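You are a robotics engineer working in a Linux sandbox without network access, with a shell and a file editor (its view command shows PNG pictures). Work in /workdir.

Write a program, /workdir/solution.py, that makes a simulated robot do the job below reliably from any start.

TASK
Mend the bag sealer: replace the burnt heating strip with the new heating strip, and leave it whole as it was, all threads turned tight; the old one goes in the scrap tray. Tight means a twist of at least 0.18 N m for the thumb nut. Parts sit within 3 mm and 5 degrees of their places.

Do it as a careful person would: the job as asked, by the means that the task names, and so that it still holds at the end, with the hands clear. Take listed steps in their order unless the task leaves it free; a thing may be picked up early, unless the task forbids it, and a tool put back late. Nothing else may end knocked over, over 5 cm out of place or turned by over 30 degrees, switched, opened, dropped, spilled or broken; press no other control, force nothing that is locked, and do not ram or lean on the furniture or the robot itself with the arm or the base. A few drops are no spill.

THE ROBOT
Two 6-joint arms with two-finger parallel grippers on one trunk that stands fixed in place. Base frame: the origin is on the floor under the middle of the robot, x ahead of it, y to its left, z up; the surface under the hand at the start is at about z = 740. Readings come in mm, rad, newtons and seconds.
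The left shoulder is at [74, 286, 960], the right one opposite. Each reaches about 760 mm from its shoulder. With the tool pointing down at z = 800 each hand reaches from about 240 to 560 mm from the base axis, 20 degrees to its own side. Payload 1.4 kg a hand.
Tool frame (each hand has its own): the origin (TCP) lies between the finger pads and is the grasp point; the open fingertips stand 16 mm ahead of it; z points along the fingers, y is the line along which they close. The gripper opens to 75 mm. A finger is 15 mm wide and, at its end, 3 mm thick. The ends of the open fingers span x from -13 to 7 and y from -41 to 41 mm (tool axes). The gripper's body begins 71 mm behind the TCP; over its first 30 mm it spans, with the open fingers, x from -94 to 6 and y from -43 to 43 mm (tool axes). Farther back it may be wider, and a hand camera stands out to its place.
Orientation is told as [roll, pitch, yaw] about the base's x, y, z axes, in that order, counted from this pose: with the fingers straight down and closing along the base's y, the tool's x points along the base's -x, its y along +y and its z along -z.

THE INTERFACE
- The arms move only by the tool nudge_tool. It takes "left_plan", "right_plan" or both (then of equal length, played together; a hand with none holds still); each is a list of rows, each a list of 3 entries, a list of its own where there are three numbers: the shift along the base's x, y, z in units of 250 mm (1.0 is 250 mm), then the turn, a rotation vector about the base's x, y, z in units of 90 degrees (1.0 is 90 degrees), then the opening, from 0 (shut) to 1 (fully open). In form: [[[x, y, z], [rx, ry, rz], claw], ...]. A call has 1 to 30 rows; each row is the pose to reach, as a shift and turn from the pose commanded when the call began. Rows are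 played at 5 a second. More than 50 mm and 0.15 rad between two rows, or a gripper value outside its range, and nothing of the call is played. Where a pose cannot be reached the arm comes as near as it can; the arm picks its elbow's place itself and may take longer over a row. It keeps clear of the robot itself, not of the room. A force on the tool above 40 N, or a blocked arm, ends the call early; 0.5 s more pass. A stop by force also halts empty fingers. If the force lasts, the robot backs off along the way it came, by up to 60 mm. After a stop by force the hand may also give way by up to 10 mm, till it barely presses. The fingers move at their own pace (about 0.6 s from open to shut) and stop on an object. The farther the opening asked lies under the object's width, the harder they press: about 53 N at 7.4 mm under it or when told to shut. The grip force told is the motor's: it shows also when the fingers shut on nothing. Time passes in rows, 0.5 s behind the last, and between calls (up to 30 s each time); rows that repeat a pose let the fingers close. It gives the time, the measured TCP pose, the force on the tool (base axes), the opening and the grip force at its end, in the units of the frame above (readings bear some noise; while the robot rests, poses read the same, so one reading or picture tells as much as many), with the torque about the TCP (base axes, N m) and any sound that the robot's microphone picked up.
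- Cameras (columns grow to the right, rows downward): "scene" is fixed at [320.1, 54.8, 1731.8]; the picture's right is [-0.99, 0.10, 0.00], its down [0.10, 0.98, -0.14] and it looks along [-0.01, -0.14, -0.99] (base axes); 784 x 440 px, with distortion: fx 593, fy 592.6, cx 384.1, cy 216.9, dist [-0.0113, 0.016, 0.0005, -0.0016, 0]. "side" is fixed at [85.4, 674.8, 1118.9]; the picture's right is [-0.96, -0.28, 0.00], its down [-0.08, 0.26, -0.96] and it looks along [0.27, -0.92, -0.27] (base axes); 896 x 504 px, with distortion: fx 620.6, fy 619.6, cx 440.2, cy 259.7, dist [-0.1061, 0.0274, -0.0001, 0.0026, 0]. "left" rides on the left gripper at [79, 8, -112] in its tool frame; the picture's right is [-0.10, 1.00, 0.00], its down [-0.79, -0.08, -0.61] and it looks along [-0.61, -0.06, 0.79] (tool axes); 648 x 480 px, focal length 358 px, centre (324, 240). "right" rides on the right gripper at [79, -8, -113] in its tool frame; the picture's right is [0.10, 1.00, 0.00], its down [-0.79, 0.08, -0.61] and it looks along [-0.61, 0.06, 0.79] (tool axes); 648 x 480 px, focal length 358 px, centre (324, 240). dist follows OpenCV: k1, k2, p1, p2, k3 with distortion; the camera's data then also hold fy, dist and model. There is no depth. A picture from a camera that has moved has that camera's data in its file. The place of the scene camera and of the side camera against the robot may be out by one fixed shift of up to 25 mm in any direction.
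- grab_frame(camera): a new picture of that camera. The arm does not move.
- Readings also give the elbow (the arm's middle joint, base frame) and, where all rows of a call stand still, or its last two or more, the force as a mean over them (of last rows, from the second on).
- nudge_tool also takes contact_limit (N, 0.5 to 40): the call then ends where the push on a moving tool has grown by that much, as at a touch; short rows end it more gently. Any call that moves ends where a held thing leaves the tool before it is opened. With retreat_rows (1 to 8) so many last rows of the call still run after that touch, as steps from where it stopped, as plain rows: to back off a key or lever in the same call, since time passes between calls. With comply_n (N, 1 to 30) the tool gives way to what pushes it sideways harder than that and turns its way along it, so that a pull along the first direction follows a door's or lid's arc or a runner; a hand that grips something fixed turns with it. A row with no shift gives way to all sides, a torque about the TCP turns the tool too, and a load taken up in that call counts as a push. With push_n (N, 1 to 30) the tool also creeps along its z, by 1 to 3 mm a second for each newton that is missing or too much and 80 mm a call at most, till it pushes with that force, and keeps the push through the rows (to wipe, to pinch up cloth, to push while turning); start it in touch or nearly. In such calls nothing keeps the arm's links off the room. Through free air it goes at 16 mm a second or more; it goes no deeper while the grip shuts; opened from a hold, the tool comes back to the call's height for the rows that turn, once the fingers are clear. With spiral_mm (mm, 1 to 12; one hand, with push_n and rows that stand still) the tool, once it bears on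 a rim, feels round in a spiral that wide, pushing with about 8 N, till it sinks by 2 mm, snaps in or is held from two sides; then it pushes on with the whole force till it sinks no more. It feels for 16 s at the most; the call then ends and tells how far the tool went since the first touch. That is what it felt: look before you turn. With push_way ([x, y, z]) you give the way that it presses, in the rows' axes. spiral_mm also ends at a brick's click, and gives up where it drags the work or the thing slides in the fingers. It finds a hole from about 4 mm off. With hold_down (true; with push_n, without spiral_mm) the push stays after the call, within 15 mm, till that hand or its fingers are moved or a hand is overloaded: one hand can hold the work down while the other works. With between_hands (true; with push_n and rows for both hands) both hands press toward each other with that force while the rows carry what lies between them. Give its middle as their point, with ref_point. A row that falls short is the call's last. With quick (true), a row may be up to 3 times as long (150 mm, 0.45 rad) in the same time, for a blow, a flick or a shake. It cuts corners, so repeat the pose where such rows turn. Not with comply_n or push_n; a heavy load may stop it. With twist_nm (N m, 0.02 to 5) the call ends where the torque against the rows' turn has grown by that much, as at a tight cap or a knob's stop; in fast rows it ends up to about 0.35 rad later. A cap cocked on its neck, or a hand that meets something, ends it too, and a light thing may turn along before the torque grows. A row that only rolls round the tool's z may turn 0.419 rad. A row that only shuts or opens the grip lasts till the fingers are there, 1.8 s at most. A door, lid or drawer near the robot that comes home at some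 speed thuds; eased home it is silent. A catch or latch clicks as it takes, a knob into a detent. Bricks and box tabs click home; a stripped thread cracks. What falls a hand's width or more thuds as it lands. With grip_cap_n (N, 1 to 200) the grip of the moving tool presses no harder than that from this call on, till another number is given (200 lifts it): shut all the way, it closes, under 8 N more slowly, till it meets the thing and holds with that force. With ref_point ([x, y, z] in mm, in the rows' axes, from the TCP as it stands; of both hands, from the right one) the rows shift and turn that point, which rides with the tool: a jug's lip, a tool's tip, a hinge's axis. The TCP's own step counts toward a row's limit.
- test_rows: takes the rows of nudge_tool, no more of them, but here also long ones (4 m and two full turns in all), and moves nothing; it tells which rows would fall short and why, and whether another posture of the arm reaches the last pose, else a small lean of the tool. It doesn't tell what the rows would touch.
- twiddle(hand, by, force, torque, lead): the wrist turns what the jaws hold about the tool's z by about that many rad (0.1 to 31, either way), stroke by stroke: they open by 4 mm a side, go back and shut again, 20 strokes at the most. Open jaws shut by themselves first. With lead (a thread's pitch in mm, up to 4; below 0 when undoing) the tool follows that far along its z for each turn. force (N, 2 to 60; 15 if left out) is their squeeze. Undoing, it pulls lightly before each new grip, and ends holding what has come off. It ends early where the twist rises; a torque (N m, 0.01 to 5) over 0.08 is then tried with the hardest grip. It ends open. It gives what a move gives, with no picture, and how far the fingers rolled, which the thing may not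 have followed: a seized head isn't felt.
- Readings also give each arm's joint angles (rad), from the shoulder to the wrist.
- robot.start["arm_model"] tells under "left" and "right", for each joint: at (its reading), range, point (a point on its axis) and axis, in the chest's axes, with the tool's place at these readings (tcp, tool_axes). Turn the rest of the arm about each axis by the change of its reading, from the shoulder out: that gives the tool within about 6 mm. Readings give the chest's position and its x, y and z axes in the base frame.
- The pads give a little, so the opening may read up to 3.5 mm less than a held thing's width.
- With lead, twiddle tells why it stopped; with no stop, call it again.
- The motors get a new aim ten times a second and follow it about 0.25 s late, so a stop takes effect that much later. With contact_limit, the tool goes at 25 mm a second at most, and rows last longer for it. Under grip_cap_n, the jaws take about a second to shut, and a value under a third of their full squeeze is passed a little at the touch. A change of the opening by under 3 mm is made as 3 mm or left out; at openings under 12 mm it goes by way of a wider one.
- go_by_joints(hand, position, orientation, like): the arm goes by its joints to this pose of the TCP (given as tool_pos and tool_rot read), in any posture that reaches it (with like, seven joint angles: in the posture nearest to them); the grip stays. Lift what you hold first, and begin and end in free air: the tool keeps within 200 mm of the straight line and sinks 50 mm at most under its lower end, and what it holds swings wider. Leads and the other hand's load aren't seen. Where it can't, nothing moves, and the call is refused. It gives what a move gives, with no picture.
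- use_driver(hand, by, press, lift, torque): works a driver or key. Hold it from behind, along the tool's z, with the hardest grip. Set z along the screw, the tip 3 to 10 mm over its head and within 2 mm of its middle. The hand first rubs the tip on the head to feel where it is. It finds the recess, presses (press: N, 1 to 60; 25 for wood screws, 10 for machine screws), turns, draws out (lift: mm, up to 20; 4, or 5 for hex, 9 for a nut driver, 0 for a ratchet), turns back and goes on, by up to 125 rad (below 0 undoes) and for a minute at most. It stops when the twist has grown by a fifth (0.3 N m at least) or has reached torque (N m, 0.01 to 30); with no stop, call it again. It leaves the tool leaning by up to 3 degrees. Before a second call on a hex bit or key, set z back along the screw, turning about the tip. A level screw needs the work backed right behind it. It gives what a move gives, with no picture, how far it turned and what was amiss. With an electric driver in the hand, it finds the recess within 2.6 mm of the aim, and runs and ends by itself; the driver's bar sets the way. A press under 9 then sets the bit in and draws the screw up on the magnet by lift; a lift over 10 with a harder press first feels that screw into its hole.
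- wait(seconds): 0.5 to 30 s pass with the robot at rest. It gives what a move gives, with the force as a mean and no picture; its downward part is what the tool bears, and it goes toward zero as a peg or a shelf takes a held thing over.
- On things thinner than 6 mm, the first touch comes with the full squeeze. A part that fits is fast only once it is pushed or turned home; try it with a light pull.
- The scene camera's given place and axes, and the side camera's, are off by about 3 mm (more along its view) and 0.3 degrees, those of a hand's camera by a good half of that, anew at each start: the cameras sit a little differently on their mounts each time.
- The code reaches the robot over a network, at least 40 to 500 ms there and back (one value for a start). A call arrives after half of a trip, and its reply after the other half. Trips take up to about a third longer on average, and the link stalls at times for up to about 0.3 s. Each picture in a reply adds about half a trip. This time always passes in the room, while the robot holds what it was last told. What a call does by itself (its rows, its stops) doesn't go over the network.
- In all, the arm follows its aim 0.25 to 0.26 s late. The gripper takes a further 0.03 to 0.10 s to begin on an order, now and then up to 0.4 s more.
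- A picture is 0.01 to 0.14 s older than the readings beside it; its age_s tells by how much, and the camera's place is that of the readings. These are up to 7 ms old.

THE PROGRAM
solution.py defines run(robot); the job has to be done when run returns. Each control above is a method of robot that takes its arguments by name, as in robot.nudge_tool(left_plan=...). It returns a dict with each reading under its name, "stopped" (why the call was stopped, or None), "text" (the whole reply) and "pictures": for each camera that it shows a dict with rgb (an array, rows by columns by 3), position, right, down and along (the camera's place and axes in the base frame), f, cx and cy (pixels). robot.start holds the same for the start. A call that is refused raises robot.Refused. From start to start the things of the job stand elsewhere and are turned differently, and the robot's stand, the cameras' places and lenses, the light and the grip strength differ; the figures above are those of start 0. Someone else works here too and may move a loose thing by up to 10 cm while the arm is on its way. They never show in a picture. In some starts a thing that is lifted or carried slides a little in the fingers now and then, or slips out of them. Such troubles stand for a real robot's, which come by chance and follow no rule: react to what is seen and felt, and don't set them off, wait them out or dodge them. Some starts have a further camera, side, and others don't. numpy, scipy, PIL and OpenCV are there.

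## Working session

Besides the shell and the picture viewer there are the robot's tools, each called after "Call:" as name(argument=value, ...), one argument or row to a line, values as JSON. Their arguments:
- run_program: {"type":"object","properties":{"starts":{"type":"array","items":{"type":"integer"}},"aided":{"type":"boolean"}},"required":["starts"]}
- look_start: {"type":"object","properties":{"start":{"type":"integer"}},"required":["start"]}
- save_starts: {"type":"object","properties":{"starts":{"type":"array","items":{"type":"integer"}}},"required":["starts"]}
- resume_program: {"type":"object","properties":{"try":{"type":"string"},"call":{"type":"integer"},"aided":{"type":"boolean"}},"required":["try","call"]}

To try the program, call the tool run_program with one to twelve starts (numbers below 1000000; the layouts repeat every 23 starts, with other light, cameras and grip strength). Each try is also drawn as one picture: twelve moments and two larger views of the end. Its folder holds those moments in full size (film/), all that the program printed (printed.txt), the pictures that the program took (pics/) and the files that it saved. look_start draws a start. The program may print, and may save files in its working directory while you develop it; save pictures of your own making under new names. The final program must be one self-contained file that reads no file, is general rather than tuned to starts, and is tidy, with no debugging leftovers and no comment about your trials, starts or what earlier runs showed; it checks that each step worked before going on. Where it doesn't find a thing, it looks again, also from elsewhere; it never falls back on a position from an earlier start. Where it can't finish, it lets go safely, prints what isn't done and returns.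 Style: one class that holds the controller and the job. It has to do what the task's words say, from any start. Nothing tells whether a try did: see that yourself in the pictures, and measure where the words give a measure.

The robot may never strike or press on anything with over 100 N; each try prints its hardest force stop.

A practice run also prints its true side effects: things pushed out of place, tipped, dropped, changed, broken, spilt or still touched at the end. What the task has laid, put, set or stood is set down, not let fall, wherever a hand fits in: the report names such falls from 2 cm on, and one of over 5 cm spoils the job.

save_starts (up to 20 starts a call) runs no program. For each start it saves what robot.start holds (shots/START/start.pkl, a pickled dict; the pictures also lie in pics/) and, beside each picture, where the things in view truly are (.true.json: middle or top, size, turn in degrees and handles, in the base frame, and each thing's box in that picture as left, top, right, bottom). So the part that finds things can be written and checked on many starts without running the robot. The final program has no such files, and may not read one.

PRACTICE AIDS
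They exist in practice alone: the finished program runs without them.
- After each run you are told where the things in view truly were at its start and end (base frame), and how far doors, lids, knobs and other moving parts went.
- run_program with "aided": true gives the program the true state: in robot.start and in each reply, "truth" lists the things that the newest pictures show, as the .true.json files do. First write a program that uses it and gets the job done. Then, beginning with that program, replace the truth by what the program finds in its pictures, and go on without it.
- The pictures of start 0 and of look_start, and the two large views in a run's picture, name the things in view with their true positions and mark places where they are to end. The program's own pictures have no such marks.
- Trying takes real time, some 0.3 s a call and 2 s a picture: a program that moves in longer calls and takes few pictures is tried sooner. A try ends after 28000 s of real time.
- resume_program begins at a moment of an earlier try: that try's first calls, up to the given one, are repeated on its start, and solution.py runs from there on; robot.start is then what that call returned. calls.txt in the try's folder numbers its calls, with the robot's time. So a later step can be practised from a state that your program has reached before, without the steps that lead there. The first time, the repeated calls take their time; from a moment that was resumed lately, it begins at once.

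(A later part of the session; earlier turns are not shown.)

```bash
cd /workdir && wc -l src/*.py && cat src/c_job.py | sed -n 1,420p
```

```text
  405 src/a_vision.py
   86 src/b_arm.py
  854 src/c_job.py
   82 src/d_run.py
   73 src/z_dev.py
 1500 total


# ---------------------------------------------------------------- the job

def part(title, kind, model, half, depth, seat, catch, grips):
    """What is known of a part.

    half: half its length and width; depth: its height; seat: its place on the sealer;
    catch: how high over its seat it is when a stud begins to enter it.
    """
    is_nut = kind == "nut"
    xs = np.linspace(half[1] - half[0], half[0] - half[1], 1 if is_nut else 12)
    return SimpleNamespace(
        title=title, model=model, pattern=PATTERNS[kind], round=is_nut, half=half, depth=depth, seat=frame(seat),
        catch=catch, grips=grips, opening=37 if is_nut else min(2 * half[1] + 11, 32),
        hole=np.array([0 if is_nut else -STUD_X, 0, -depth / 2]), balls=np.array([(x, 0, -depth / 2, half[1]) for x in xs]),
        hull=box((-half[0], half[0]), (-half[1], half[1]), (-depth, 0)))


def bar_grips(depth):
    """Ways to hold a bar near its hole at -x, the best first. Only level ones can set it on the studs."""
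    ways = [(lean, 0) for lean in (0, 10, -10, 20, 30)] + [(0, side * tilt) for tilt in (10, 15, 20, 24, 28) for side in (1, -1)]
    return [hand_pose((40 - STUD_X, 0, 2 - depth + 0.12 * abs(tilt)), 0, lean, tilt) for lean, tilt in ways]


def hinged(hole, tilt, yaw):
    """The turn of a part about its hole that lifts its far end and swings it sideways."""
    return frame(hole, turn([0, 0, yaw]) @ turn([0, -tilt, 0])) @ frame(-hole)


def lead(angle):
    return PITCH * angle / (2 * np.pi)


NUT_GRIPS = [hand_pose((-1, 0, 5 * np.sin(lean * DEG) - 10.5), 0, lean) for lean in (15, 10, 20, 25, 5, 30, 0, 35)]
PARTS = dict(
    old=part("burnt strip", "old", old_strip_model, (118, 7), 9, (0, 0, 9), 21, bar_grips(9)),
    new=part("new strip", "new", new_strip_model, (118, 7), 9, (0, 0, 9), 21, bar_grips(9)),
    cover=part("strip cover", "cover", cover_model, (123, 12), 11, (0, 0, 12), 12.5, bar_grips(11)),
    rear=part("rear nut", "nut", nut_model, (13, 13), 14, (-STUD_X, 0, 26), 9.5, NUT_GRIPS),
    front=part("front nut", "nut", nut_model, (13, 13), 14, (STUD_X, 0, 26), 9.5, NUT_GRIPS))
NUTS = ("front", "rear")
HOME = {"left": hand_pose((230, 400, 975), 0.4), "right": hand_pose((235, -340, 975), 0)}
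HOVER, OVER_STUDS = 28.0, 42.0
SINK = 12.0                  # how far a hole is sent down over the top of its stud
TIGHT = 0.33                 # N m; well over the twist asked, since friction blurs the reading
TRAYS = ("spares", "scrap")
TRAY_WALLS = [((-160, y - 2, -4), (160, y + 2, 12)) for y in (-53, 53)] + [((x - 2, -55, -4), (x + 2, 55, 12)) for x in (-158, 158)]


class Setback(Exception):
    """A step went wrong and can be tried again."""


class Mender:
    """The controller and the job."""

    def __init__(self, robot):
        self.robot, self.state = robot, robot.start
        self.opening = dict(left=75.0, right=75.0)
        self.sent = {hand: self.reading(hand) for hand in SIDE}    # the reading that the last command stands for
        self.camera = {hand: inv(self.reading(hand)) @ make_view(robot.start["pictures"][hand]).pose for hand in SIDE}
        self.mount = {hand: np.zeros(3) for hand in SIDE}    # how far each hand's camera sits from its given place
        self.shift = np.zeros(3)                             # the same for the scene camera
        # Each arm's joint offsets, then the sealer's x, y and yaw, with their covariance.
        self.belief = np.zeros(15)
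        self.doubt = np.diag(np.r_[np.tile([1.2, 1.5, 1.8, 2.5, 1.5, 3.0], 2) * DEG, 25, 25, DEG] ** 2)
        self.lying = {}                                      # poses of the trays and of the loose parts
        self.fitted = {"old": 0.0, "cover": 0.0, "rear": 0.0, "front": 0.0}    # each one's height over its seat
        self.tight = set()                                   # the nuts that have been put back and tightened
        self.held = None
        self.reserved = {}                                   # spots kept free for bars that are still on the sealer
        self.overviews = []
        self.surveyed = False
        self.tries = 0                                       # how often the present step has gone wrong

    # ------------------------------------------------------------ where the hands and the things are

    def reading(self, hand):
        return frame(self.state[f"{hand}_tool_pos"], Rotation.from_euler("xyz", self.state[f"{hand}_tool_rot"]).as_matrix() @ DOWN)

    def bent(self, hand, reading, belief=None):
        first = 0 if hand == "left" else 6
        return bend(hand, reading, (self.belief if belief is None else belief)[first:first + 6])

    def tool(self, hand):
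        reading = self.reading(hand)
        return self.bent(hand, reading) @ reading

    def aim(self, hand):
        return self.bent(hand, self.sent[hand]) @ self.sent[hand]

    def as_read(self, hand, pose):
        return inv(self.bent(hand, inv(self.bent(hand, pose)) @ pose)) @ pose

    def sealer(self, belief=None):
        x, y, yaw = (self.belief if belief is None else belief)[12:]
        return flat((x, y, TABLE + RAIL), yaw)

    def place_of(self, name):
        return raised(self.sealer() @ PARTS[name].seat, self.fitted[name]) if name in self.fitted else self.lying[name]

    def sealer_blocks(self):
        sealer = self.sealer()
        return [(sealer, (-188, -43, -RAIL), (132, 43, -2)), (sealer, (-110, 0, -65), (60, 54, -25)),
                (sealer, (-194, -32, 0), (-152, 32, 50)),
                (sealer @ frame((-172, 0, 37), turn([0, 40 * DEG, 0])), (-340, -26, -24), (0, 26, 26))]

    def blocks(self, but=(), studs=False):
        """What stands in the way, the table first, apart from the parts named."""
        parts = [name for name in [*self.fitted, *self.lying] if name in PARTS and name not in but]
        return ([(np.eye(4), (0, -900, 0), (1000, 900, TABLE - 2))] + self.sealer_blocks()
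                + [(self.place_of(name), PARTS[name].hull[0], PARTS[name].hull[-1]) for name in parts]
                + [(self.lying[tray], low, high) for tray in TRAYS if tray in self.lying for low, high in TRAY_WALLS]
                + [(self.sealer(), (x - 3, -3, 0), (x + 3, 3, STUD_TOP)) for x in (-STUD_X, STUD_X) if studs])

    def room(self, hand, pose, opening, blocks):
        """How far the arm keeps from the things at a pose; below 0 also where it can't get."""
        ease = linkage(hand, pose)[2]
        if ease < -25:
            return ease
        reading = self.as_read(hand, pose)
        ease = min(linkage(hand, reading)[2], gap(arm_balls(hand, reading, opening)[:-5], BODY))
        return ease if ease < 0 else gap(arm_balls(hand, pose, opening), blocks)

    # ------------------------------------------------------------ moving

    def play(self, hand, poses, openings=None, touching=False, **options):
        """Take a hand through poses, five a second. Returns why the robot stopped, if it did.

        What the hand falls short in free air is made up for from the next move on: wholly after a
        long move, where it is sag, and in part after a short one, where it is mostly friction.
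        """
        openings = np.broadcast_to(self.opening[hand] if openings is None else openings, len(poses))
        self.opening[hand] = float(openings[-1])
        for first in range(0, len(poses), 22):
            sent, aims = self.sent[hand], [self.as_read(hand, pose) for pose in poses[first:first + 22]]
            steps = [step_to(sent, aim) for aim in aims]
            rows = [[(step[:3] / 250).tolist(), (step[3:] / (90 * DEG)).tolist(), float(opening) / 75]
                    for step, opening in zip(steps, openings[first:])]
            try:
                self.state = self.robot.nudge_tool(**{f"{hand}_plan": rows}, **options)
            except self.robot.Refused as refusal:
                raise Setback(f"the {hand} arm refused a move: {refusal}") from refusal
            share = np.r_[np.full(3, min(1, 0.4 + np.linalg.norm(steps[-1][:3]) / 120)), 1, 1, 1]
            share = 1 if self.state["stopped"] else 0 if touching else share
            self.sent[hand] = stepped(aims[-1], share * step_to(aims[-1], self.reading(hand)))
            if self.state["stopped"]:
                break
        self.check_grip()
        return self.state["stopped"]

    def check_grip(self):
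        if self.held and self.state[f"{self.held.hand}_grip_width"] < 2 * PARTS[self.held.name].half[1] - 6.5:
            name, self.held = self.held.name, None
            raise Setback(f"the {PARTS[name].title} slipped out of the fingers")

    def go(self, hand, pose, opening=None, step=35.0, **options):
        return self.play(hand, between(self.aim(hand), pose, step) + [pose], opening, **options)

    def off(self, hand, pose):
        """From the fingertips to where they would be at a pose."""
        return at(pose, TIP) - at(self.tool(hand), TIP)

    def settle(self, hand, pose, within, opening=None, step=12.0):
        for _ in range(4):
            self.go(hand, pose, opening, step)
            if np.linalg.norm(self.off(hand, pose)[:2]) < within:
                break

    def set_fingers(self, hand, opening):
        self.play(hand, [self.aim(hand)] * 3, opening, True)

    def aloft(self, hand, pose):
        """The pose lifted over the sealer, and drawn in as far as the arm needs for that."""
        pose = raised(pose, max(0, TABLE + RAIL + 70 - at(pose, TIP)[2]))
        inward = np.array([60, 300 * SIDE[hand], pose[2, 3]]) - pose[:3, 3]
        ways = [frame(inward * k / np.linalg.norm(inward)) @ pose for k in range(0, 120, 10)]
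        return next((way for way in ways if linkage(hand, self.as_read(hand, way))[2] > 0), pose)

    def route(self, hand, start, goal, opening, held):
        """The shortest way through free air that has room, else the roomiest one, as poses; or None."""
        blocks = self.blocks([held.name] if held else [], True)

        def room(pose):
            least = self.room(hand, pose, opening, blocks)
            if held:
                balls = PARTS[held.name].balls.copy()
                balls[:, :3] = at(pose @ held.pose, balls[:, :3])
                least = min(least, gap(balls, blocks + BODY) + 4)
            return least

        def wanted(pose):
            """The hand strays by a centimetre on its way, but hardly when it goes straight up or down."""
            return min(22, *(there + 0.6 * np.linalg.norm(step_to(end, pose) * (1, 1, 0, 60, 60, 60)) for end, there in ends))

        hubs = [hand_pose((x, y * SIDE[hand], 930), yaw) for x, y in ((310, 150), (300, 300), (330, 0))
                for yaw in (-0.5 * SIDE[hand], yaw_of(goal) + np.pi)]
        up, over, ends = self.aloft(hand, start), self.aloft(hand, goal), [(end, room(end) - 2) for end in (start, goal)]
        best = (-np.inf, None)
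        for stops in [[goal], [up, goal], [over, goal], [up, over, goal]] + [[up, hub, over, goal] for hub in hubs]:
            legs = list(zip([start] + stops, stops))
            rooms = np.array([(room(pose), wanted(pose)) for leg in legs for pose in between(*leg, 15)])
            spare = (rooms[:, 0] - rooms[:, 1]).min()
            if rooms[:, 0].min() > min(0, ends[0][1]) and spare > best[0] + 1:
                best = spare, [pose for leg in legs for pose in between(*leg) + [leg[1]]]
            if best[0] >= 0:
                break
        return best[1]

    def travel(self, hand, goal, opening=None):
        other = "left" if hand == "right" else "right"
        if goal is not HOME[hand] and np.linalg.norm(self.off(other, HOME[other])) > 30:
            self.travel(other, HOME[other])
        if opening and opening < self.opening[hand] - 10:
            self.set_fingers(hand, opening)
        held = self.held if self.held and self.held.hand == hand else None
        width = 2 * PARTS[held.name].half[1] if held else max(self.opening[hand], opening or 0)
        poses = self.route(hand, self.aim(hand), goal, width, held)
        if not poses:
            raise Setback(f"no free way for the {hand} hand")
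        if self.play(hand, poses, opening) or np.linalg.norm(self.off(hand, goal)) > 20:
            raise Setback(f"the {hand} arm was stopped on its way")

    def lower(self, hand, pose):
        """Go down to a pose, pressing with a few newtons at most. Returns how far above it the hand came to rest."""
        extra = 0
        for _ in range(3):
            self.go(hand, raised(pose, -extra), step=4.0, touching=True, contact_limit=15)
            above = -self.off(hand, pose)[2]
            if above < 1.8 or extra >= 8:
                break
            extra = min(8, extra + above)
        return above

    # ------------------------------------------------------------ seeing

    def look(self, hand):
        view = make_view(self.robot.grab_frame(camera=hand)["pictures"][hand])
        view.hand, view.reading = hand, view.pose @ inv(self.camera[hand])
        self.aim_view(view)
        view.blind |= shade(view, [at(view.tool, hull) for hull in finger_hulls(self.state[f"{hand}_grip_width"])], 3)
        return view

    def aim_view(self, view):
        view.tool = self.bent(view.hand, view.reading) @ view.reading
        view.pose = view.tool @ frame(self.mount[view.hand]) @ self.camera[view.hand]

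    def find_mount(self, hand):
        """Measure how the hand's camera sits, by where it sees the open fingertips."""
        view = make_view(self.robot.grab_frame(camera=hand)["pictures"][hand])
        view.pose = self.camera[hand]
        found = locate(view, finger_model(self.state[f"{hand}_grip_width"]), np.eye(4), (2, 2, 2, 0.01, 0.01, 0.01), span=4)
        if found.share > 0.3:
            self.mount[hand] = -found.pose[:3, 3]

    def sealer_edges(self):
        bar = next((name for name in ("cover", "new", "old") if name in self.fitted), None)
        return sealer_model(bar, {end: 26 + self.fitted[name] if name in self.fitted else None
                                  for end, name in ((-1, "rear"), (1, "front"))}, "old" in self.fitted)

    def see_sealer(self, view, span=8):
        """Find the sealer in a hand's view and learn the arm's offsets from it. Returns its pose as that view has it."""
        guess, hand = self.sealer(), view.hand
        about = np.array([np.clip(at(inv(guess), view.tool[:3, 3])[0], -STUD_X, STUD_X), 0, 0])
        few_edges = "cover" in self.fitted and "old" not in self.fitted
        spread = (15, 15, 0.5, 0.2, 0.2, 4) if few_edges else (15, 15, 6, 3, 3, 4)
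        found = locate(view, self.sealer_edges(), guess, spread, about, span, span // 5)
        if found.share < 0.6:
            if span < 30:
                return self.see_sealer(view, 32)
            raise Setback("the sealer isn't where it was")
        as_read = inv(self.bent(hand, view.reading)) @ found.pose

        def miss(belief):
            seen = self.bent(hand, view.reading, belief) @ as_read
            return twist(frame(-about) @ inv(self.sealer(belief)) @ seen @ frame(about))

        now = miss(self.belief)
        slopes = np.column_stack([(miss(self.belief + 1e-5 * e) - now) / 1e-5 for e in np.eye(15)])
        noise = found.doubt + np.diag(np.r_[0.6, 0.6, 0.8, np.full(3, 0.25 * DEG)] ** 2)
        self.doubt += np.diag(np.r_[np.full(12, 0.03 * DEG), 0.2, 0.2, 0.05 * DEG] ** 2)
        if now @ np.linalg.solve(slopes @ self.doubt @ slopes.T + noise, now) > 30:
            self.doubt[12:, 12:] += np.diag([20, 20, 5 * DEG]) ** 2
        gain = self.doubt @ slopes.T @ np.linalg.inv(slopes @ self.doubt @ slopes.T + noise)
        self.belief -= gain @ now
        self.doubt -= gain @ slopes @ self.doubt
        self.aim_view(view)
        return self.bent(hand, view.reading) @ as_read

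    def see_part(self, view, name, guess):
        """Find a part that lies near the guess, by the end that is under the hand."""
        thing = PARTS[name]
        about = (0, 0, 0) if thing.round else (-90, 0, 0)
        for span in (8, 30):
            found = locate(view, thing.model, guess, (15, 15, 2.5, 0.6, 0.6, 0.01 if thing.round else 5),
                           about, span, 0 if thing.round else span // 4)
            if found.share > 0.6:
                return found.pose
        raise Setback(f"the {thing.title} isn't where it was")

    def see_held(self, view):
        """Measure how the part sits in the fingers, and hide it from what else is sought in the view.

        It is taken to sit about as it was grasped, unless a pose further from that fits clearly better.
        Tells whether it was found.
        """
        held, thing = self.held, PARTS[self.held.name]
        guess, about = view.tool @ held.grasped, at(inv(held.grasped), TIP)
        priors = ([(1.5, 0.6, 1, 1, 1.5, 0.01), (6, 0.8, 5, 2, 15, 0.01)] if thing.round else
                  [(3, 0.5, 1.5, 1.5, 1.2, 0.3), (15, 0.6, 4, 2, 10, 0.6)])
        found, slid = (locate(view, thing.model, guess, spread, about, 2 * spread[0]) for spread in priors)
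        if slid.share > max(found.share + 0.1, 0.55):
            found, held.grasped = slid, inv(view.tool) @ slid.pose
        if found.share > 0.45:
            held.pose = inv(view.tool) @ found.pose
        view.blind |= shade(view, [at(view.tool @ held.pose, drum(0, 13, (-14, 0)) if thing.round else thing.hull)])
        return found.share > 0.45

    def look_at(self, end, height=45, swing=0, inward=0):
        """A view of the sealer's front or rear end, by the hand on that side."""
        hand, nut = "left" if end == "front" else "right", at(self.sealer(), PARTS[end].seat[:3, 3])
        yaw = np.arctan2(nut[1] - 300 * SIDE[hand], nut[0] - 60)
        for back in range(inward, 200, 10):
            way = hand_pose(nut + height * UP - back * turn([0, 0, yaw])[:, 0], yaw - swing * DEG * SIDE[hand], 15)
            if self.room(hand, way, 75, self.blocks()) > 15:
                self.travel(hand, way, 75)
                return self.look(hand)
        raise Setback(f"the sealer's {end} end is out of reach")

    def go_home(self):
        for hand in SIDE:
            if np.linalg.norm(self.off(hand, HOME[hand])) > 30:
                self.travel(hand, HOME[hand])

    def look_down(self):
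        """The scene camera's view, with the arms and what they hold marked as hidden."""
        view = make_view(self.robot.grab_frame(camera="scene")["pictures"]["scene"])
        view.pose[:3, 3] += self.shift
        for hand in SIDE:
            view.blind |= shade(view, [ball[:3] + box(*[(-ball[3], ball[3])] * 3) for ball in arm_balls(hand, self.tool(hand), 75)])
        if self.held:
            view.blind |= shade(view, [at(self.tool(self.held.hand) @ self.held.pose, PARTS[self.held.name].hull)])
        return view

    def other_views(self, moving):
        """Further views of the table: the scene camera's again and, if they may move, the hands' from above it."""
        yield self.look_down()
        for hand in SIDE if moving else ():
            for x, y in ((290, 250), (290, 80), (430, 250), (430, 80), (400, -80)):
                station = hand_pose((x, y * SIDE[hand], 930), np.arctan2((y - 300) * SIDE[hand], x - 60), 20)
                if self.room(hand, station, 75, self.blocks()) > 25:
                    self.travel(hand, station, 75)
                    yield self.look(hand)

    def spot_sealer(self, view):
        """The sealer's pose in a view of the table, or None."""
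        for place in search(view, PATTERNS["sealer"], TABLE + RAIL, (450, -100), (200, 280), np.arange(0, 360, 4) * DEG):
            found = locate(view, self.sealer_edges(), place, (10, 10, 12, 0.3, 0.3, 3), span=10, swing=3)
            if found.share > 0.4:
                return found.pose
        return None

    def spot_tray(self, view, name):
        """A tray's pose in a view of the table, or None."""
        places = search(view, PATTERNS[name], TABLE + 12, (370, 0), (230, 420), np.arange(0, 180, 2) * DEG)
        return raised(places[0], -8) if places else None

    def tray_moved(self, name):
        """Whether a tray's colour shows beside the place where it was."""
        tray = self.lying[name]
        places, maps, seen = top_view(self.look_down(), TABLE + 10, tray[:2, 3], 300, 5)
        beyond = (abs(at(inv(tray), places)[..., :2]) - (160, 55)).max(-1)
        return (maps[PATTERNS[name].zones[0][0]] * seen)[(beyond > 12) & (beyond < 110)].sum() * 5 ** 2 > 1000

    def floor_at(self, point):
        """The height of what a loose part lies on there."""
        trays = [self.lying[name] for name in TRAYS if name in self.lying]
        return TABLE + 4 * any(np.all(abs(at(inv(tray), point)[:2]) < (160, 55)) for tray in trays)

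    def spot_part(self, view, name, last):
        """A loose part's pose in a view of the table, or None; of several like it, the one where it was last."""
        thing, view = PARTS[name], SimpleNamespace(**vars(view))
        view.blind = view.blind | shade(view, [at(pose, box(*zip(low, high))) for pose, low, high in self.sealer_blocks()]
                                        + [at(self.lying[other], PARTS[other].hull) for other in self.lying if other in PARTS], 0)
        places = search(view, thing.pattern, TABLE + 2 + thing.depth, (380, -30), (230, 430),
                        [0] if thing.round else np.arange(0, 180, 2) * DEG)
        tries = [locate(view, thing.model, raised(place, self.floor_at(place[:3, 3]) - TABLE - 2),
                        (5, 5, 0.5, 0.1, 0.1, 2), span=6, swing=0 if thing.round else 2) for place in places]
        best = max(tries, default=None, key=lambda found: found.share + (
            0.3 if last is not None and np.linalg.norm(found.pose[:3, 3] - last[:3, 3]) < 20 else 0))
        return level(best.pose, (0, 0, 0)) if best and best.share > (0.6 if thing.round else 0.35) else None

    def seek(self, title, spot, moving=True):
        """A thing's pose, from the first view in which that function spots it."""
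        for view in chain(self.overviews, self.other_views(moving)):
            pose = spot(view)
            if pose is not None:
                return pose
        raise Setback(f"the {title} isn't to be seen")

    def look_over(self):
        """With both hands out of the way, take each camera's view of the table. Returns the sealer's pose there."""
        self.go_home()
        self.overviews = [self.look_down()] + [self.look(hand) for hand in SIDE]
        return self.seek("sealer", self.spot_sealer, False)

    def find_things(self):
        """Find the trays and the parts on the table anew, and the sealer if it has moved."""
        seen = self.look_over()
        change = np.r_[seen[:2, 3], wrap(yaw_of(seen) - self.belief[14])] - np.r_[self.belief[12:14], 0]
        if np.hypot(*change[:2]) > 8 or abs(change[2]) > 2.5 * DEG:
            self.belief[12:] += change
            self.doubt[12:, 12:] += np.diag([5, 5, DEG]) ** 2
        for name in TRAYS:
            self.lying[name] = self.seek(f"{name} tray", lambda view: self.spot_tray(view, name))
        for name, thing in PARTS.items():
            if name not in self.fitted and not (name in self.lying and self.lying[name][2, 3] > TABLE + RAIL):
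                last = self.lying.pop(name, None)
                self.lying[name] = self.seek(thing.title, lambda view: self.spot_part(view, name, last))
```

```bash
cd /workdir && sed -n 420,860p src/c_job.py
```

```text
                self.lying[name] = self.seek(thing.title, lambda view: self.spot_part(view, name, last))

    def survey(self):
        """Find the things, and learn how the cameras and the arms are off."""
        for hand in SIDE:
            self.play(hand, between(self.tool(hand), HOME[hand]) + [HOME[hand]], 75)
            self.find_mount(hand)
        seen = self.look_over()
        self.belief[12:] = *seen[:2, 3], yaw_of(seen)
        for end in NUTS:
            self.see_sealer(self.look_at(end, 70, 0, 30), 32)
            self.see_sealer(self.look_at(end, 45, 35), 32)
        self.shift += self.sealer()[:3, 3] - self.look_over()[:3, 3]
        self.find_things()
        self.surveyed = True

    # ------------------------------------------------------------ planning

    def hover(self, name, pose):
        """How high a part has to be over that pose to be carried freely."""
        return OVER_STUDS if pose[2, 3] > TABLE + RAIL and not PARTS[name].round else HOVER

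    def room_at_part(self, hand, name, pose, grip, opening):
        """The room that a hand has around a part and above it, the table apart."""
        blocks = self.blocks(PARTS if pose[2, 3] > TABLE + RAIL else [name])[1:]
        room = self.room(hand, pose @ grip, opening, blocks)
        return room if room < 0 else min(room, self.room(hand, raised(pose @ grip, self.hover(name, pose)), opening, blocks))

    def way_to_hold(self, hand, name, pose, grip, margin=1.5):
        """Of the equal turns of a part at that pose, a roomy one in which the hand can hold it with that grip, or None."""
        ways, best = [pose @ flat((0, 0, 0), np.pi * k) for k in (0, 1)], None
        if PARTS[name].round:
            yaw = np.arctan2(pose[1, 3] - 300 * SIDE[hand], pose[0, 3] - 60)
            ways = [flat(pose[:3, 3], yaw + k * DEG) for k in (0, 25, -25, 50, -50, 75, -75)]
        for way in ways:
            room = self.room_at_part(hand, name, way, grip, PARTS[name].opening)
            if room > margin:
                best, margin = way, room
                if room > 12:
                    break
        return best

    def holds(self, name, poses, grips):
        """Each (hand, grip, pose) by which a part can be held at one of the poses."""
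        first = self.tries // 2 % len(grips)
        for grip in grips[first:] + grips[:first]:
            for hand in ("right", "left"):
                way = next((way for way in (self.way_to_hold(hand, name, pose, grip) for pose in poses) if way is not None), None)
                if way is not None:
                    yield SimpleNamespace(hand=hand, grip=grip, pose=way)

    def free_spots(self, name, near):
        """Places on the table or in the spares tray where a part can lie with room around it, the nearest first."""
        thing = PARTS[name]
        tops = [top_view(view, TABLE, (390, -50), (240, 480), 5) for view in self.overviews]
        places = tops[0][0]
        bare = np.any([(maps["table"] + maps["green"] > 0.5) & seen for _, maps, seen in tops], axis=0) & (places[..., 0] < 565)
        clear = cv2.distanceTransform(cv2.morphologyEx(bare.astype(np.uint8), cv2.MORPH_CLOSE, np.ones((3, 3), np.uint8)), cv2.DIST_L2, 3) * 5
        yaws = [0] if thing.round else yaw_of(self.sealer()) + np.arange(-90, 90, 15) * DEG
        points = places[::3, ::3][clear[::3, ::3] > 20] + thing.depth * UP
        poses = np.repeat([flat((0, 0, 0), yaw) for yaw in yaws], len(points), axis=0)
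        poses[:, :3, 3] = np.tile(points, (len(yaws), 1))
        balls = np.tile(thing.balls, (len(poses), 1, 1))
        balls[..., :3] = thing.balls[:, :3] @ poses[:, :3, :3].transpose(0, 2, 1) + poses[:, None, :3, 3]
        cells = (balls[..., 1::-1] - places[0, 0, 1::-1]) / 5
        taken = {other: pose for other, pose in self.reserved.items() if other in self.fitted} | self.lying
        barred = [(self.sealer(), (-460, -50, -RAIL), (-150, 50, 0)), (self.lying["scrap"], (-160, -55, -4), (160, 55, 12))] + [
            (pose, PARTS[other].hull[0] - 10, PARTS[other].hull[-1] + 10) for other, pose in taken.items() if other in PARTS and other != name]
        free = np.minimum(gap(balls, self.blocks([name])[1:] + barred + BODY), sample(clear, cells).min(1) - thing.half[1])
        cost = np.linalg.norm(poses[:, :2, 3] - near[:2, 3], axis=1) - 5 * np.minimum(free, 35) - 60 * abs(poses[:, :3, 0] @ near[:3, 0])
        return (raised(poses[i], self.floor_at(poses[i, :3, 3]) - TABLE) for i in np.argsort(cost) if free[i] > 12)

    def way_to_park(self, name, takes, then=None):
        """A free spot and the one of the ways to take the part that can put it there.

        then: ways to hold it, one of which must be able to take it from that spot.
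        """
        def within_reach(spot, hold):
            return all(self.way_to_hold(hold.hand, name, frame(shift) @ spot, hold.grip) is not None
                       for shift in box((-6, 6), (-6, 6), (0,)))

        for margin, take in product((9, 1.5), takes):
            start = raised(take.pose @ take.grip, self.hover(name, take.pose))
            held = SimpleNamespace(name=name, pose=inv(take.grip))
            for spot in self.free_spots(name, take.pose):
                way = self.way_to_hold(take.hand, name, spot, take.grip, margin)
                if (way is not None and self.room(take.hand, raised(way @ take.grip, 60), 32, self.blocks()) > 20
                        and any(within_reach(spot, hold) for hold in then or [take])
                        and self.route(take.hand, start, raised(way @ take.grip, HOVER), 24, held)):
                    return take, way
        raise Setback(f"no place to put the {PARTS[name].title} down")

    def ways_to_goal(self, name):
        """The ways to hold a bar where it is to end: the burnt strip in the scrap tray, the others on the sealer."""
        if name == "old":
            spots = [self.lying["scrap"] @ flat((x, y, 9), yaw * DEG)
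                     for x, y, yaw in ((0, 0, 0), (0, 20, 0), (0, -20, 0), (0, 0, 10), (0, 0, -10), (20, 20, 0), (20, -20, 0), (-20, 20, 0), (-20, -20, 0))]
            return list(self.holds(name, spots, PARTS[name].grips[:5]))
        return list(self.holds(name, [self.sealer() @ PARTS[name].seat], PARTS[name].grips[:3]))

    def way_to_take(self, name, ends):
        """The first of the given ways to hold a part that can take it from where it is, and its pose then; or None."""
        ways = ((end, self.way_to_hold(end.hand, name, self.place_of(name), end.grip)) for end in ends)
        return next(((end, way) for end, way in ways if way is not None), None)

    def way_to_move(self, name, then):
        return self.way_to_park(name, self.holds(name, [self.place_of(name)], PARTS[name].grips), then)

    def reserve_spots(self):
        """Keep spots for the cover and, if it has to change hands, the burnt strip: few places suit them."""
        self.reserved = {}
        for name in ("old", "cover"):
            if name in self.fitted and (name == "cover" or not self.way_to_take(name, self.ways_to_goal(name))):
                with suppress(Setback):
                    self.reserved[name] = self.way_to_move(name, self.ways_to_goal(name))[1]

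    def plan_turning(self, name):
        """The hand, the grip and the range of yaws with which a nut is best turned on its stud."""
        seat, blocks, best = self.sealer() @ PARTS[name].seat, self.blocks(PARTS), None
        for hand in SIDE:
            ahead = np.arctan2(seat[1, 3] - 300 * SIDE[hand], seat[0, 3] - 60)
            for rank, grip in enumerate(NUT_GRIPS):
                def fits(yaw, heights):
                    return all(self.room(hand, raised(flat(seat[:3, 3], yaw) @ grip, height), 37, blocks) > 6 for height in heights)

                if not fits(ahead, (0, HOVER + THREAD)):
                    continue
                low, high = (ahead + side * 5 * DEG * next(k for k in range(17) if k == 16 or not fits(ahead + side * (k + 1) * 5 * DEG, (2, 10 + 5 * side)))
                             for side in (-1, 1))
                score = min(high - low, 2.4) - 0.1 * rank - 0.05 * np.hypot(*(seat[:2, 3] - (60, 300 * SIDE[hand]))) / 100
                if high - low > 0.6 and (not best or score > best.score):
                    spare = max(0, high - low - 2.4) / 2
                    best = SimpleNamespace(hand=hand, grip=grip, low=low + spare, high=high - spare, score=score,
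                                           pose=flat(seat[:3, 3], ahead))
        if not best:
            raise Setback(f"no hand can turn the {PARTS[name].title}")
        return best

    # ------------------------------------------------------------ taking and putting

    def approach(self, name, take):
        """Bring the open fingers around a part, looking first. Returns the part's pose as the hand has it."""
        thing, hand, pose = PARTS[name], take.hand, take.pose
        for _ in range(3):
            rooms = {wide: self.room_at_part(hand, name, pose, take.grip, wide) for wide in thing.opening + np.array([12, 6, 0])}
            opening = next(wide for wide, room in rooms.items() if room > min(5, rooms[thing.opening]) - 0.5)
            self.travel(hand, raised(pose @ take.grip, HOVER), opening)
            view = self.look(hand)
            if name in self.fitted:
                seen = raised(self.see_sealer(view) @ thing.seat, self.fitted[name])
            else:
                del self.lying[name]
                seen = self.see_part(view, name, pose)
            turned = 0 if thing.round else wrap(2 * (yaw_of(seen) - yaw_of(pose))) / 2
            before, pose = pose, frame(seen[:3, 3], turn([0, 0, turned]) @ pose[:3, :3])
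            if name not in self.fitted:
                self.lying[name] = pose
            if np.linalg.norm(at(pose @ take.grip, TIP) - at(before @ take.grip, TIP)) < 7 and abs(turned) < 4 * DEG:
                break
        if not thing.round:
            tip = at(pose @ take.grip, TIP)
            pose = raised(pose, at(inv(pose), tip)[2] - at(inv(seen), tip)[2])
        self.settle(hand, raised(pose @ take.grip, thing.depth + 5), 1.8, opening)
        if self.lower(hand, pose @ take.grip) > 3:
            raise Setback(f"the fingers don't get around the {thing.title}")
        return pose

    def grasp(self, name, hand, pose):
        """Shut the fingers on a part that lies between them at that pose."""
        self.set_fingers(hand, 0)
        if not -5 < self.state[f"{hand}_grip_width"] - 2 * PARTS[name].half[1] < 2.5:
            raise Setback(f"the fingers missed the {PARTS[name].title}")
        self.hold(name, hand, pose)

    def hold(self, name, hand, pose):
        """Note that the shut fingers hold a part that was at that pose, and have drawn it to their middle."""
        held = inv(self.tool(hand)) @ pose
        if not PARTS[name].round:
            held = frame((0, 0, 0), turn([0, 0, wrap(np.pi - yaw_of(held))])) @ held
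        held[1, 3] -= at(held, at(inv(held), TIP) * (0 if PARTS[name].round else (1, 0, 1)))[1]
        self.held = SimpleNamespace(name=name, hand=hand, pose=held, grasped=held)

    def lift(self):
        """Lift the held part clear of where it lay."""
        hand, name = self.held.hand, self.held.name
        self.lying[name] = self.place_of(name)
        self.fitted.pop(name, None)
        self.go(hand, raised(self.tool(hand), self.hover(name, self.lying[name])), step=4.0)
        del self.lying[name]

    def put(self, pose, tray=None):
        """Set the held part down at a pose; in a tray, only if that is still there."""
        hand, name = self.held.hand, self.held.name
        self.travel(hand, raised(pose @ inv(self.held.pose), HOVER))
        if tray and self.tray_moved(tray):
            raise Setback(f"the {tray} tray has moved")
        self.see_held(self.look(hand))
        goal = pose @ inv(self.held.pose)
        self.go(hand, raised(goal, 14), step=12.0)
        if self.lower(hand, raised(goal, -1)) > (7 if PARTS[name].round else 13) + 2 * self.tries:
            raise Setback(f"something is under the {PARTS[name].title}")
        self.lying[name] = pose
        self.let_go(hand, PARTS[name].opening)

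    def let_go(self, hand, opening):
        """Ease the hand, open it and raise it."""
        self.held = None
        self.play(hand, [self.tool(hand)] * 2, None, True)
        self.set_fingers(hand, opening)
        self.go(hand, raised(self.tool(hand), HOVER), step=10.0)

    def fetch(self, name, ends):
        """Take a part in one of the given ways to hold it at its goal; if need be, by way of a free spot.

        Returns that way.
        """
        if ends and not self.way_to_take(name, ends):
            self.park(name, ends)
        if not self.way_to_take(name, ends):
            raise Setback(f"no hand can bring the {PARTS[name].title} to its place")
        end, way = self.way_to_take(name, ends)
        self.grasp(name, end.hand, self.approach(name, SimpleNamespace(hand=end.hand, grip=end.grip, pose=way)))
        self.lift()
        return end

    def park(self, name, then):
        """Move a part to a free spot from which one of those ways to hold it can take it."""
        take, spot = self.way_to_move(name, then)
        self.grasp(name, take.hand, self.approach(name, take))
        self.lift()
        self.put(spot)

    # ------------------------------------------------------------ nuts

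    def swing(self, plan, point, yaw, opening, pace=0.22, **options):
        """Set the fingers, then turn the hand about a nut's axis to a yaw, by so many radians a row."""
        middle = (plan.low + plan.high) / 2
        now = middle + wrap(yaw_of(self.aim(plan.hand) @ inv(plan.grip)) - middle)
        yaws = np.linspace(now, yaw, int(abs(yaw - now) / pace) + 2)[1:]
        poses = [self.aim(plan.hand)] + [flat(point, each) @ plan.grip for each in [*yaws, yaw]]
        stopped = self.play(plan.hand, poses, opening, opening < 26, quick=pace > 0.14, **options)
        if opening < 26 and self.state[f"{plan.hand}_grip_width"] < 21:
            raise Setback("the fingers missed the nut")
        return stopped

    def comes_off(self, hand):
        """Pull lightly at the gripped nut, and tell whether it has left its stud."""
        before, aim = self.tool(hand), self.aim(hand)
        for pull, rise in ((10, 2.5), (18, 9)):
            self.go(hand, raised(aim, pull), step=2.5, touching=True)
            if -self.off(hand, before)[2] < rise:
                self.go(hand, aim, step=4.0, touching=True)
                return False
        return True

    def unscrew(self, name):
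        """Turn a nut off its stud and put it on the table."""
        plan = self.plan_turning(name)
        hand, thing = plan.hand, PARTS[name]
        self.reserve_spots()
        _, spot = self.way_to_park(name, [plan])
        point = self.approach(name, plan)[:3, 3]
        for _ in range(60):
            self.swing(plan, point, plan.low, thing.opening)
            rise = min(lead(plan.high - plan.low), THREAD - self.fitted[name])
            self.fitted[name] += rise
            point = point + rise * UP
            self.swing(plan, point, plan.high, 17)
            before = self.tool(hand)
            if self.fitted[name] > THREAD - 0.4 and self.comes_off(hand):
                self.hold(name, hand, self.tool(hand) @ inv(before) @ flat(point, plan.high))
                del self.fitted[name]
                self.go(hand, raised(plan.pose @ plan.grip, HOVER + THREAD))
                return self.put(spot)
        raise Setback(f"the {thing.title} doesn't come off")

    def start_nut(self, name, plan):
        """Set the held nut on its stud and turn it till the thread holds it. Returns the middle of its seat."""
        hand, goal = plan.hand, plan.pose
        for _ in range(4):
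            self.travel(hand, raised(goal, HOVER) @ inv(self.held.pose))
            goal = self.onto_stud(self.sight(goal), 0)
            seat = goal[:3, 3] - self.held_off(goal)[0] * (1, 1, 0)
            turning = SimpleNamespace(**{**vars(plan), "grip": inv(self.held.pose)})
            for yaw in (plan.high, plan.low):
                self.swing(turning, seat - 2 * UP, yaw, 0, 0.09)
            if not self.comes_off(hand):
                self.held, self.fitted[name] = None, THREAD - lead(plan.high - plan.low)
                return seat
            self.go(hand, raised(self.tool(hand), HOVER - 10))
        raise Setback(f"the thread doesn't take the {PARTS[name].title}")

    def moment(self, hand):
        return self.state[f"{hand}_moment"][2]

    def takes_twist(self, plan, point, twist):
        """Turn the nut on in small steps, and tell whether the reading of its twist comes up to that much."""
        self.swing(plan, point, plan.high, PARTS["front"].opening)
        for yaw in np.arange(plan.high, plan.low, -4 * DEG)[1:16]:
            self.swing(plan, point, yaw, 17)
            L('   step', self.moment(plan.hand), step_to(self.tool(plan.hand), self.aim(plan.hand))[5] / DEG, self.state[f"{plan.hand}_finger_force"])
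            if self.moment(plan.hand) > twist:
                return True
        return False

    def screw_on(self, name):
        """Put a nut back and turn it tight."""
        plan, thing = self.plan_turning(name), PARTS[name]
        if name in self.fitted:
            seat = self.approach(name, plan)[:3, 3] - self.fitted[name] * UP
        else:
            self.fetch(name, [plan])
            seat = self.start_nut(name, plan)
        idle, twist = [], TIGHT
        for _ in range(80):
            self.swing(plan, seat + self.fitted[name] * UP, plan.high, thing.opening)
            self.fitted[name] = max(0.0, self.fitted[name] - lead(plan.high - plan.low))
            point = seat + self.fitted[name] * UP
            stopped = self.swing(plan, point, plan.low, 17, twist_nm=0.2)
            L('   stroke', self.fitted[name], stopped, self.moment(plan.hand), step_to(self.tool(plan.hand), self.aim(plan.hand))[5] / DEG, self.state[f"{plan.hand}_finger_force"])
            friction = max(0.0, np.median(idle)) if len(idle) > 2 else 0.05
            if not stopped and self.moment(plan.hand) < friction + 0.2:
                idle.append(self.moment(plan.hand))
            elif self.takes_twist(plan, point, friction + twist):
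                self.let_go(plan.hand, thing.opening)
                self.tight.add(name)
                return
            elif not self.fitted[name]:
                twist = max(0.24, twist - 0.04)
        raise Setback(f"the {thing.title} doesn't get tight")

    # ------------------------------------------------------------ onto the studs

    def sight(self, goal):
        """Look at the held part and the sealer together. Returns the goal on the sealer as the hand has it."""
        thing, view = PARTS[self.held.name], self.look(self.held.hand)
        if not self.see_held(view):
            raise Setback(f"the {thing.title} sits askew in the fingers")
        seat = self.see_sealer(view) @ thing.seat
        yaw = yaw_of(goal) + (0 if thing.round else wrap(2 * (yaw_of(seat) - yaw_of(goal))) / 2)
        return level(seat @ flat((0, 0, 0), yaw - yaw_of(seat)), thing.hole)

    def held_off(self, goal):
        """From the held part to a goal: the shift of its near hole, and the turn."""
        pose, hole = self.tool(self.held.hand) @ self.held.pose, PARTS[self.held.name].hole
        return at(goal, hole) - at(pose, hole), wrap(yaw_of(goal) - yaw_of(pose))

    def over(self, goal, height, tilt=0.0, yaw=0.0):
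        """The held part's pose with its near hole that high over a goal, and its far end lifted and turned."""
        return raised(goal, height) @ hinged(PARTS[self.held.name].hole, tilt, yaw)

    def carry(self, poses, **options):
        """Take the held part through poses."""
        hand, poses = self.held.hand, [pose @ inv(self.held.pose) for pose in poses]
        return self.play(hand, between(self.aim(hand), poses[0], 3.0) + poses[1:] + poses[-1:], **options)

    def onto_stud(self, goal, tilt):
        """Bring the held part's near hole down over its stud. Returns the goal, seen anew.

        The aim is corrected on the way down, as the joints' friction then stays the same. A part that
        bears on the stud sticks there, so after a miss it is lifted and aimed a little aside.
        """
        thing = PARTS[self.held.name]
        look = (lambda pose: pose) if thing.round else self.sight
        for attempt in range(18):
            aside = frame(0.75 * np.sqrt(max(0, attempt - 1)) * turn([0, 0, 2.4 * attempt])[:, 0])
            for height in (13, 9, 6, 3)[bool(attempt):]:
                self.carry([aside @ self.over(goal, thing.catch + height, tilt)])
                goal = look(goal) if height == 9 else goal
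            L('   above', attempt, self.held_off(aside @ goal)[0])
            if np.linalg.norm(self.held_off(aside @ goal)[0][:2]) < 1.3 or attempt % 3 == 2:
                self.carry([aside @ self.over(goal, thing.catch - 7, tilt)], touching=True)
                L('   peck', self.held_off(goal)[0])
                if -self.held_off(goal)[0][2] < thing.catch - 1:
                    self.carry([self.over(goal, thing.catch - SINK, tilt)], touching=True)
                    goal = look(goal)
                    off = self.held_off(goal)[0]
                    L('   down', off)
                    if -off[2] < thing.catch - (2.5 if thing.round else 5.5) and np.linalg.norm(off[:2]) < 4:
                        return goal
            self.carry([self.over(goal, thing.catch + 18, tilt)], touching=True)
        raise Setback(f"the {thing.title} doesn't go onto its stud")

    def onto_studs(self, goal):
        """Set the held bar on the studs: the near hole first, then, once it is in line, the far one.

        Returns the goal, seen anew.
        """
        tilt, height, trim = 5 * DEG, PARTS[self.held.name].catch - SINK, 0.0
        goal = self.onto_stud(self.sight(goal), tilt)
        for _ in range(6):
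            astray = self.held_off(goal)[1]
            L('   astray', astray / DEG, trim / DEG)
            if abs(astray) < 0.2 * DEG:
                break
            trim += 0.8 * astray
            self.carry([self.over(goal, height, tilt, trim)], touching=True)
            goal = self.sight(goal)
        self.carry([self.over(goal, height, each, trim) for each in np.linspace(tilt, -1.5 * DEG, 9)]
                   + [self.over(goal, height, -1.5 * DEG, 1.5 * DEG * np.sin(k * np.pi / 6)) for k in range(1, 13)], touching=True)
        self.carry([self.over(goal, -3, -0.5 * DEG)], touching=True)
        return self.sight(goal)

    def is_seated(self, name, seat, pose):
        """Whether both holes of a bar at that pose are down on the studs."""
        holes = box((-STUD_X, STUD_X), (0,), (0,))
        off = at(inv(seat) @ pose, holes) - holes
        L('   seated', *off)
        return abs(off[:, :2]).max() < 4 and off[:, 2].max() < 0.5 * PARTS[name].catch

    def check_seat(self, name, pose):
        """From its far end, see that a bar lies flat at that pose; if it doesn't, note where it is."""
        thing = PARTS[name]
        view = self.look_at("front" if pose[:3, 0] @ self.sealer()[:3, 0] > 0 else "rear")
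        seat = self.see_sealer(view) @ thing.seat
        seat = seat @ flat((0, 0, 0), np.pi * (seat[:3, 0] @ pose[:3, 0] < 0))
        found = max((locate(view, thing.model, seat @ hinged(thing.hole, tilt, 0), (1, 1, 1, 0.5, 2, 3), thing.hole, 2, 4)
                     for tilt in (0, thing.catch / 2 / STUD_X)), key=lambda found: found.share)
        if found.share < 0.55 or not self.is_seated(name, seat, found.pose):
            del self.fitted[name]
            self.lying[name] = found.pose
            raise Setback(f"the {thing.title} isn't down on both studs")

    def install(self, name):
        """Put a bar onto the studs."""
        end = self.fetch(name, self.ways_to_goal(name))
        for _ in range(4):
            self.travel(end.hand, raised(end.pose, OVER_STUDS) @ inv(self.held.pose))
            goal = self.onto_studs(end.pose)
            if self.is_seated(name, goal, self.tool(end.hand) @ self.held.pose):
                self.fitted[name] = 0.0
                self.let_go(end.hand, PARTS[name].opening)
                return self.check_seat(name, goal)
            self.go(end.hand, raised(self.tool(end.hand), OVER_STUDS), step=4.0)
        raise Setback(f"the {PARTS[name].title} doesn't go down on both studs")
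```

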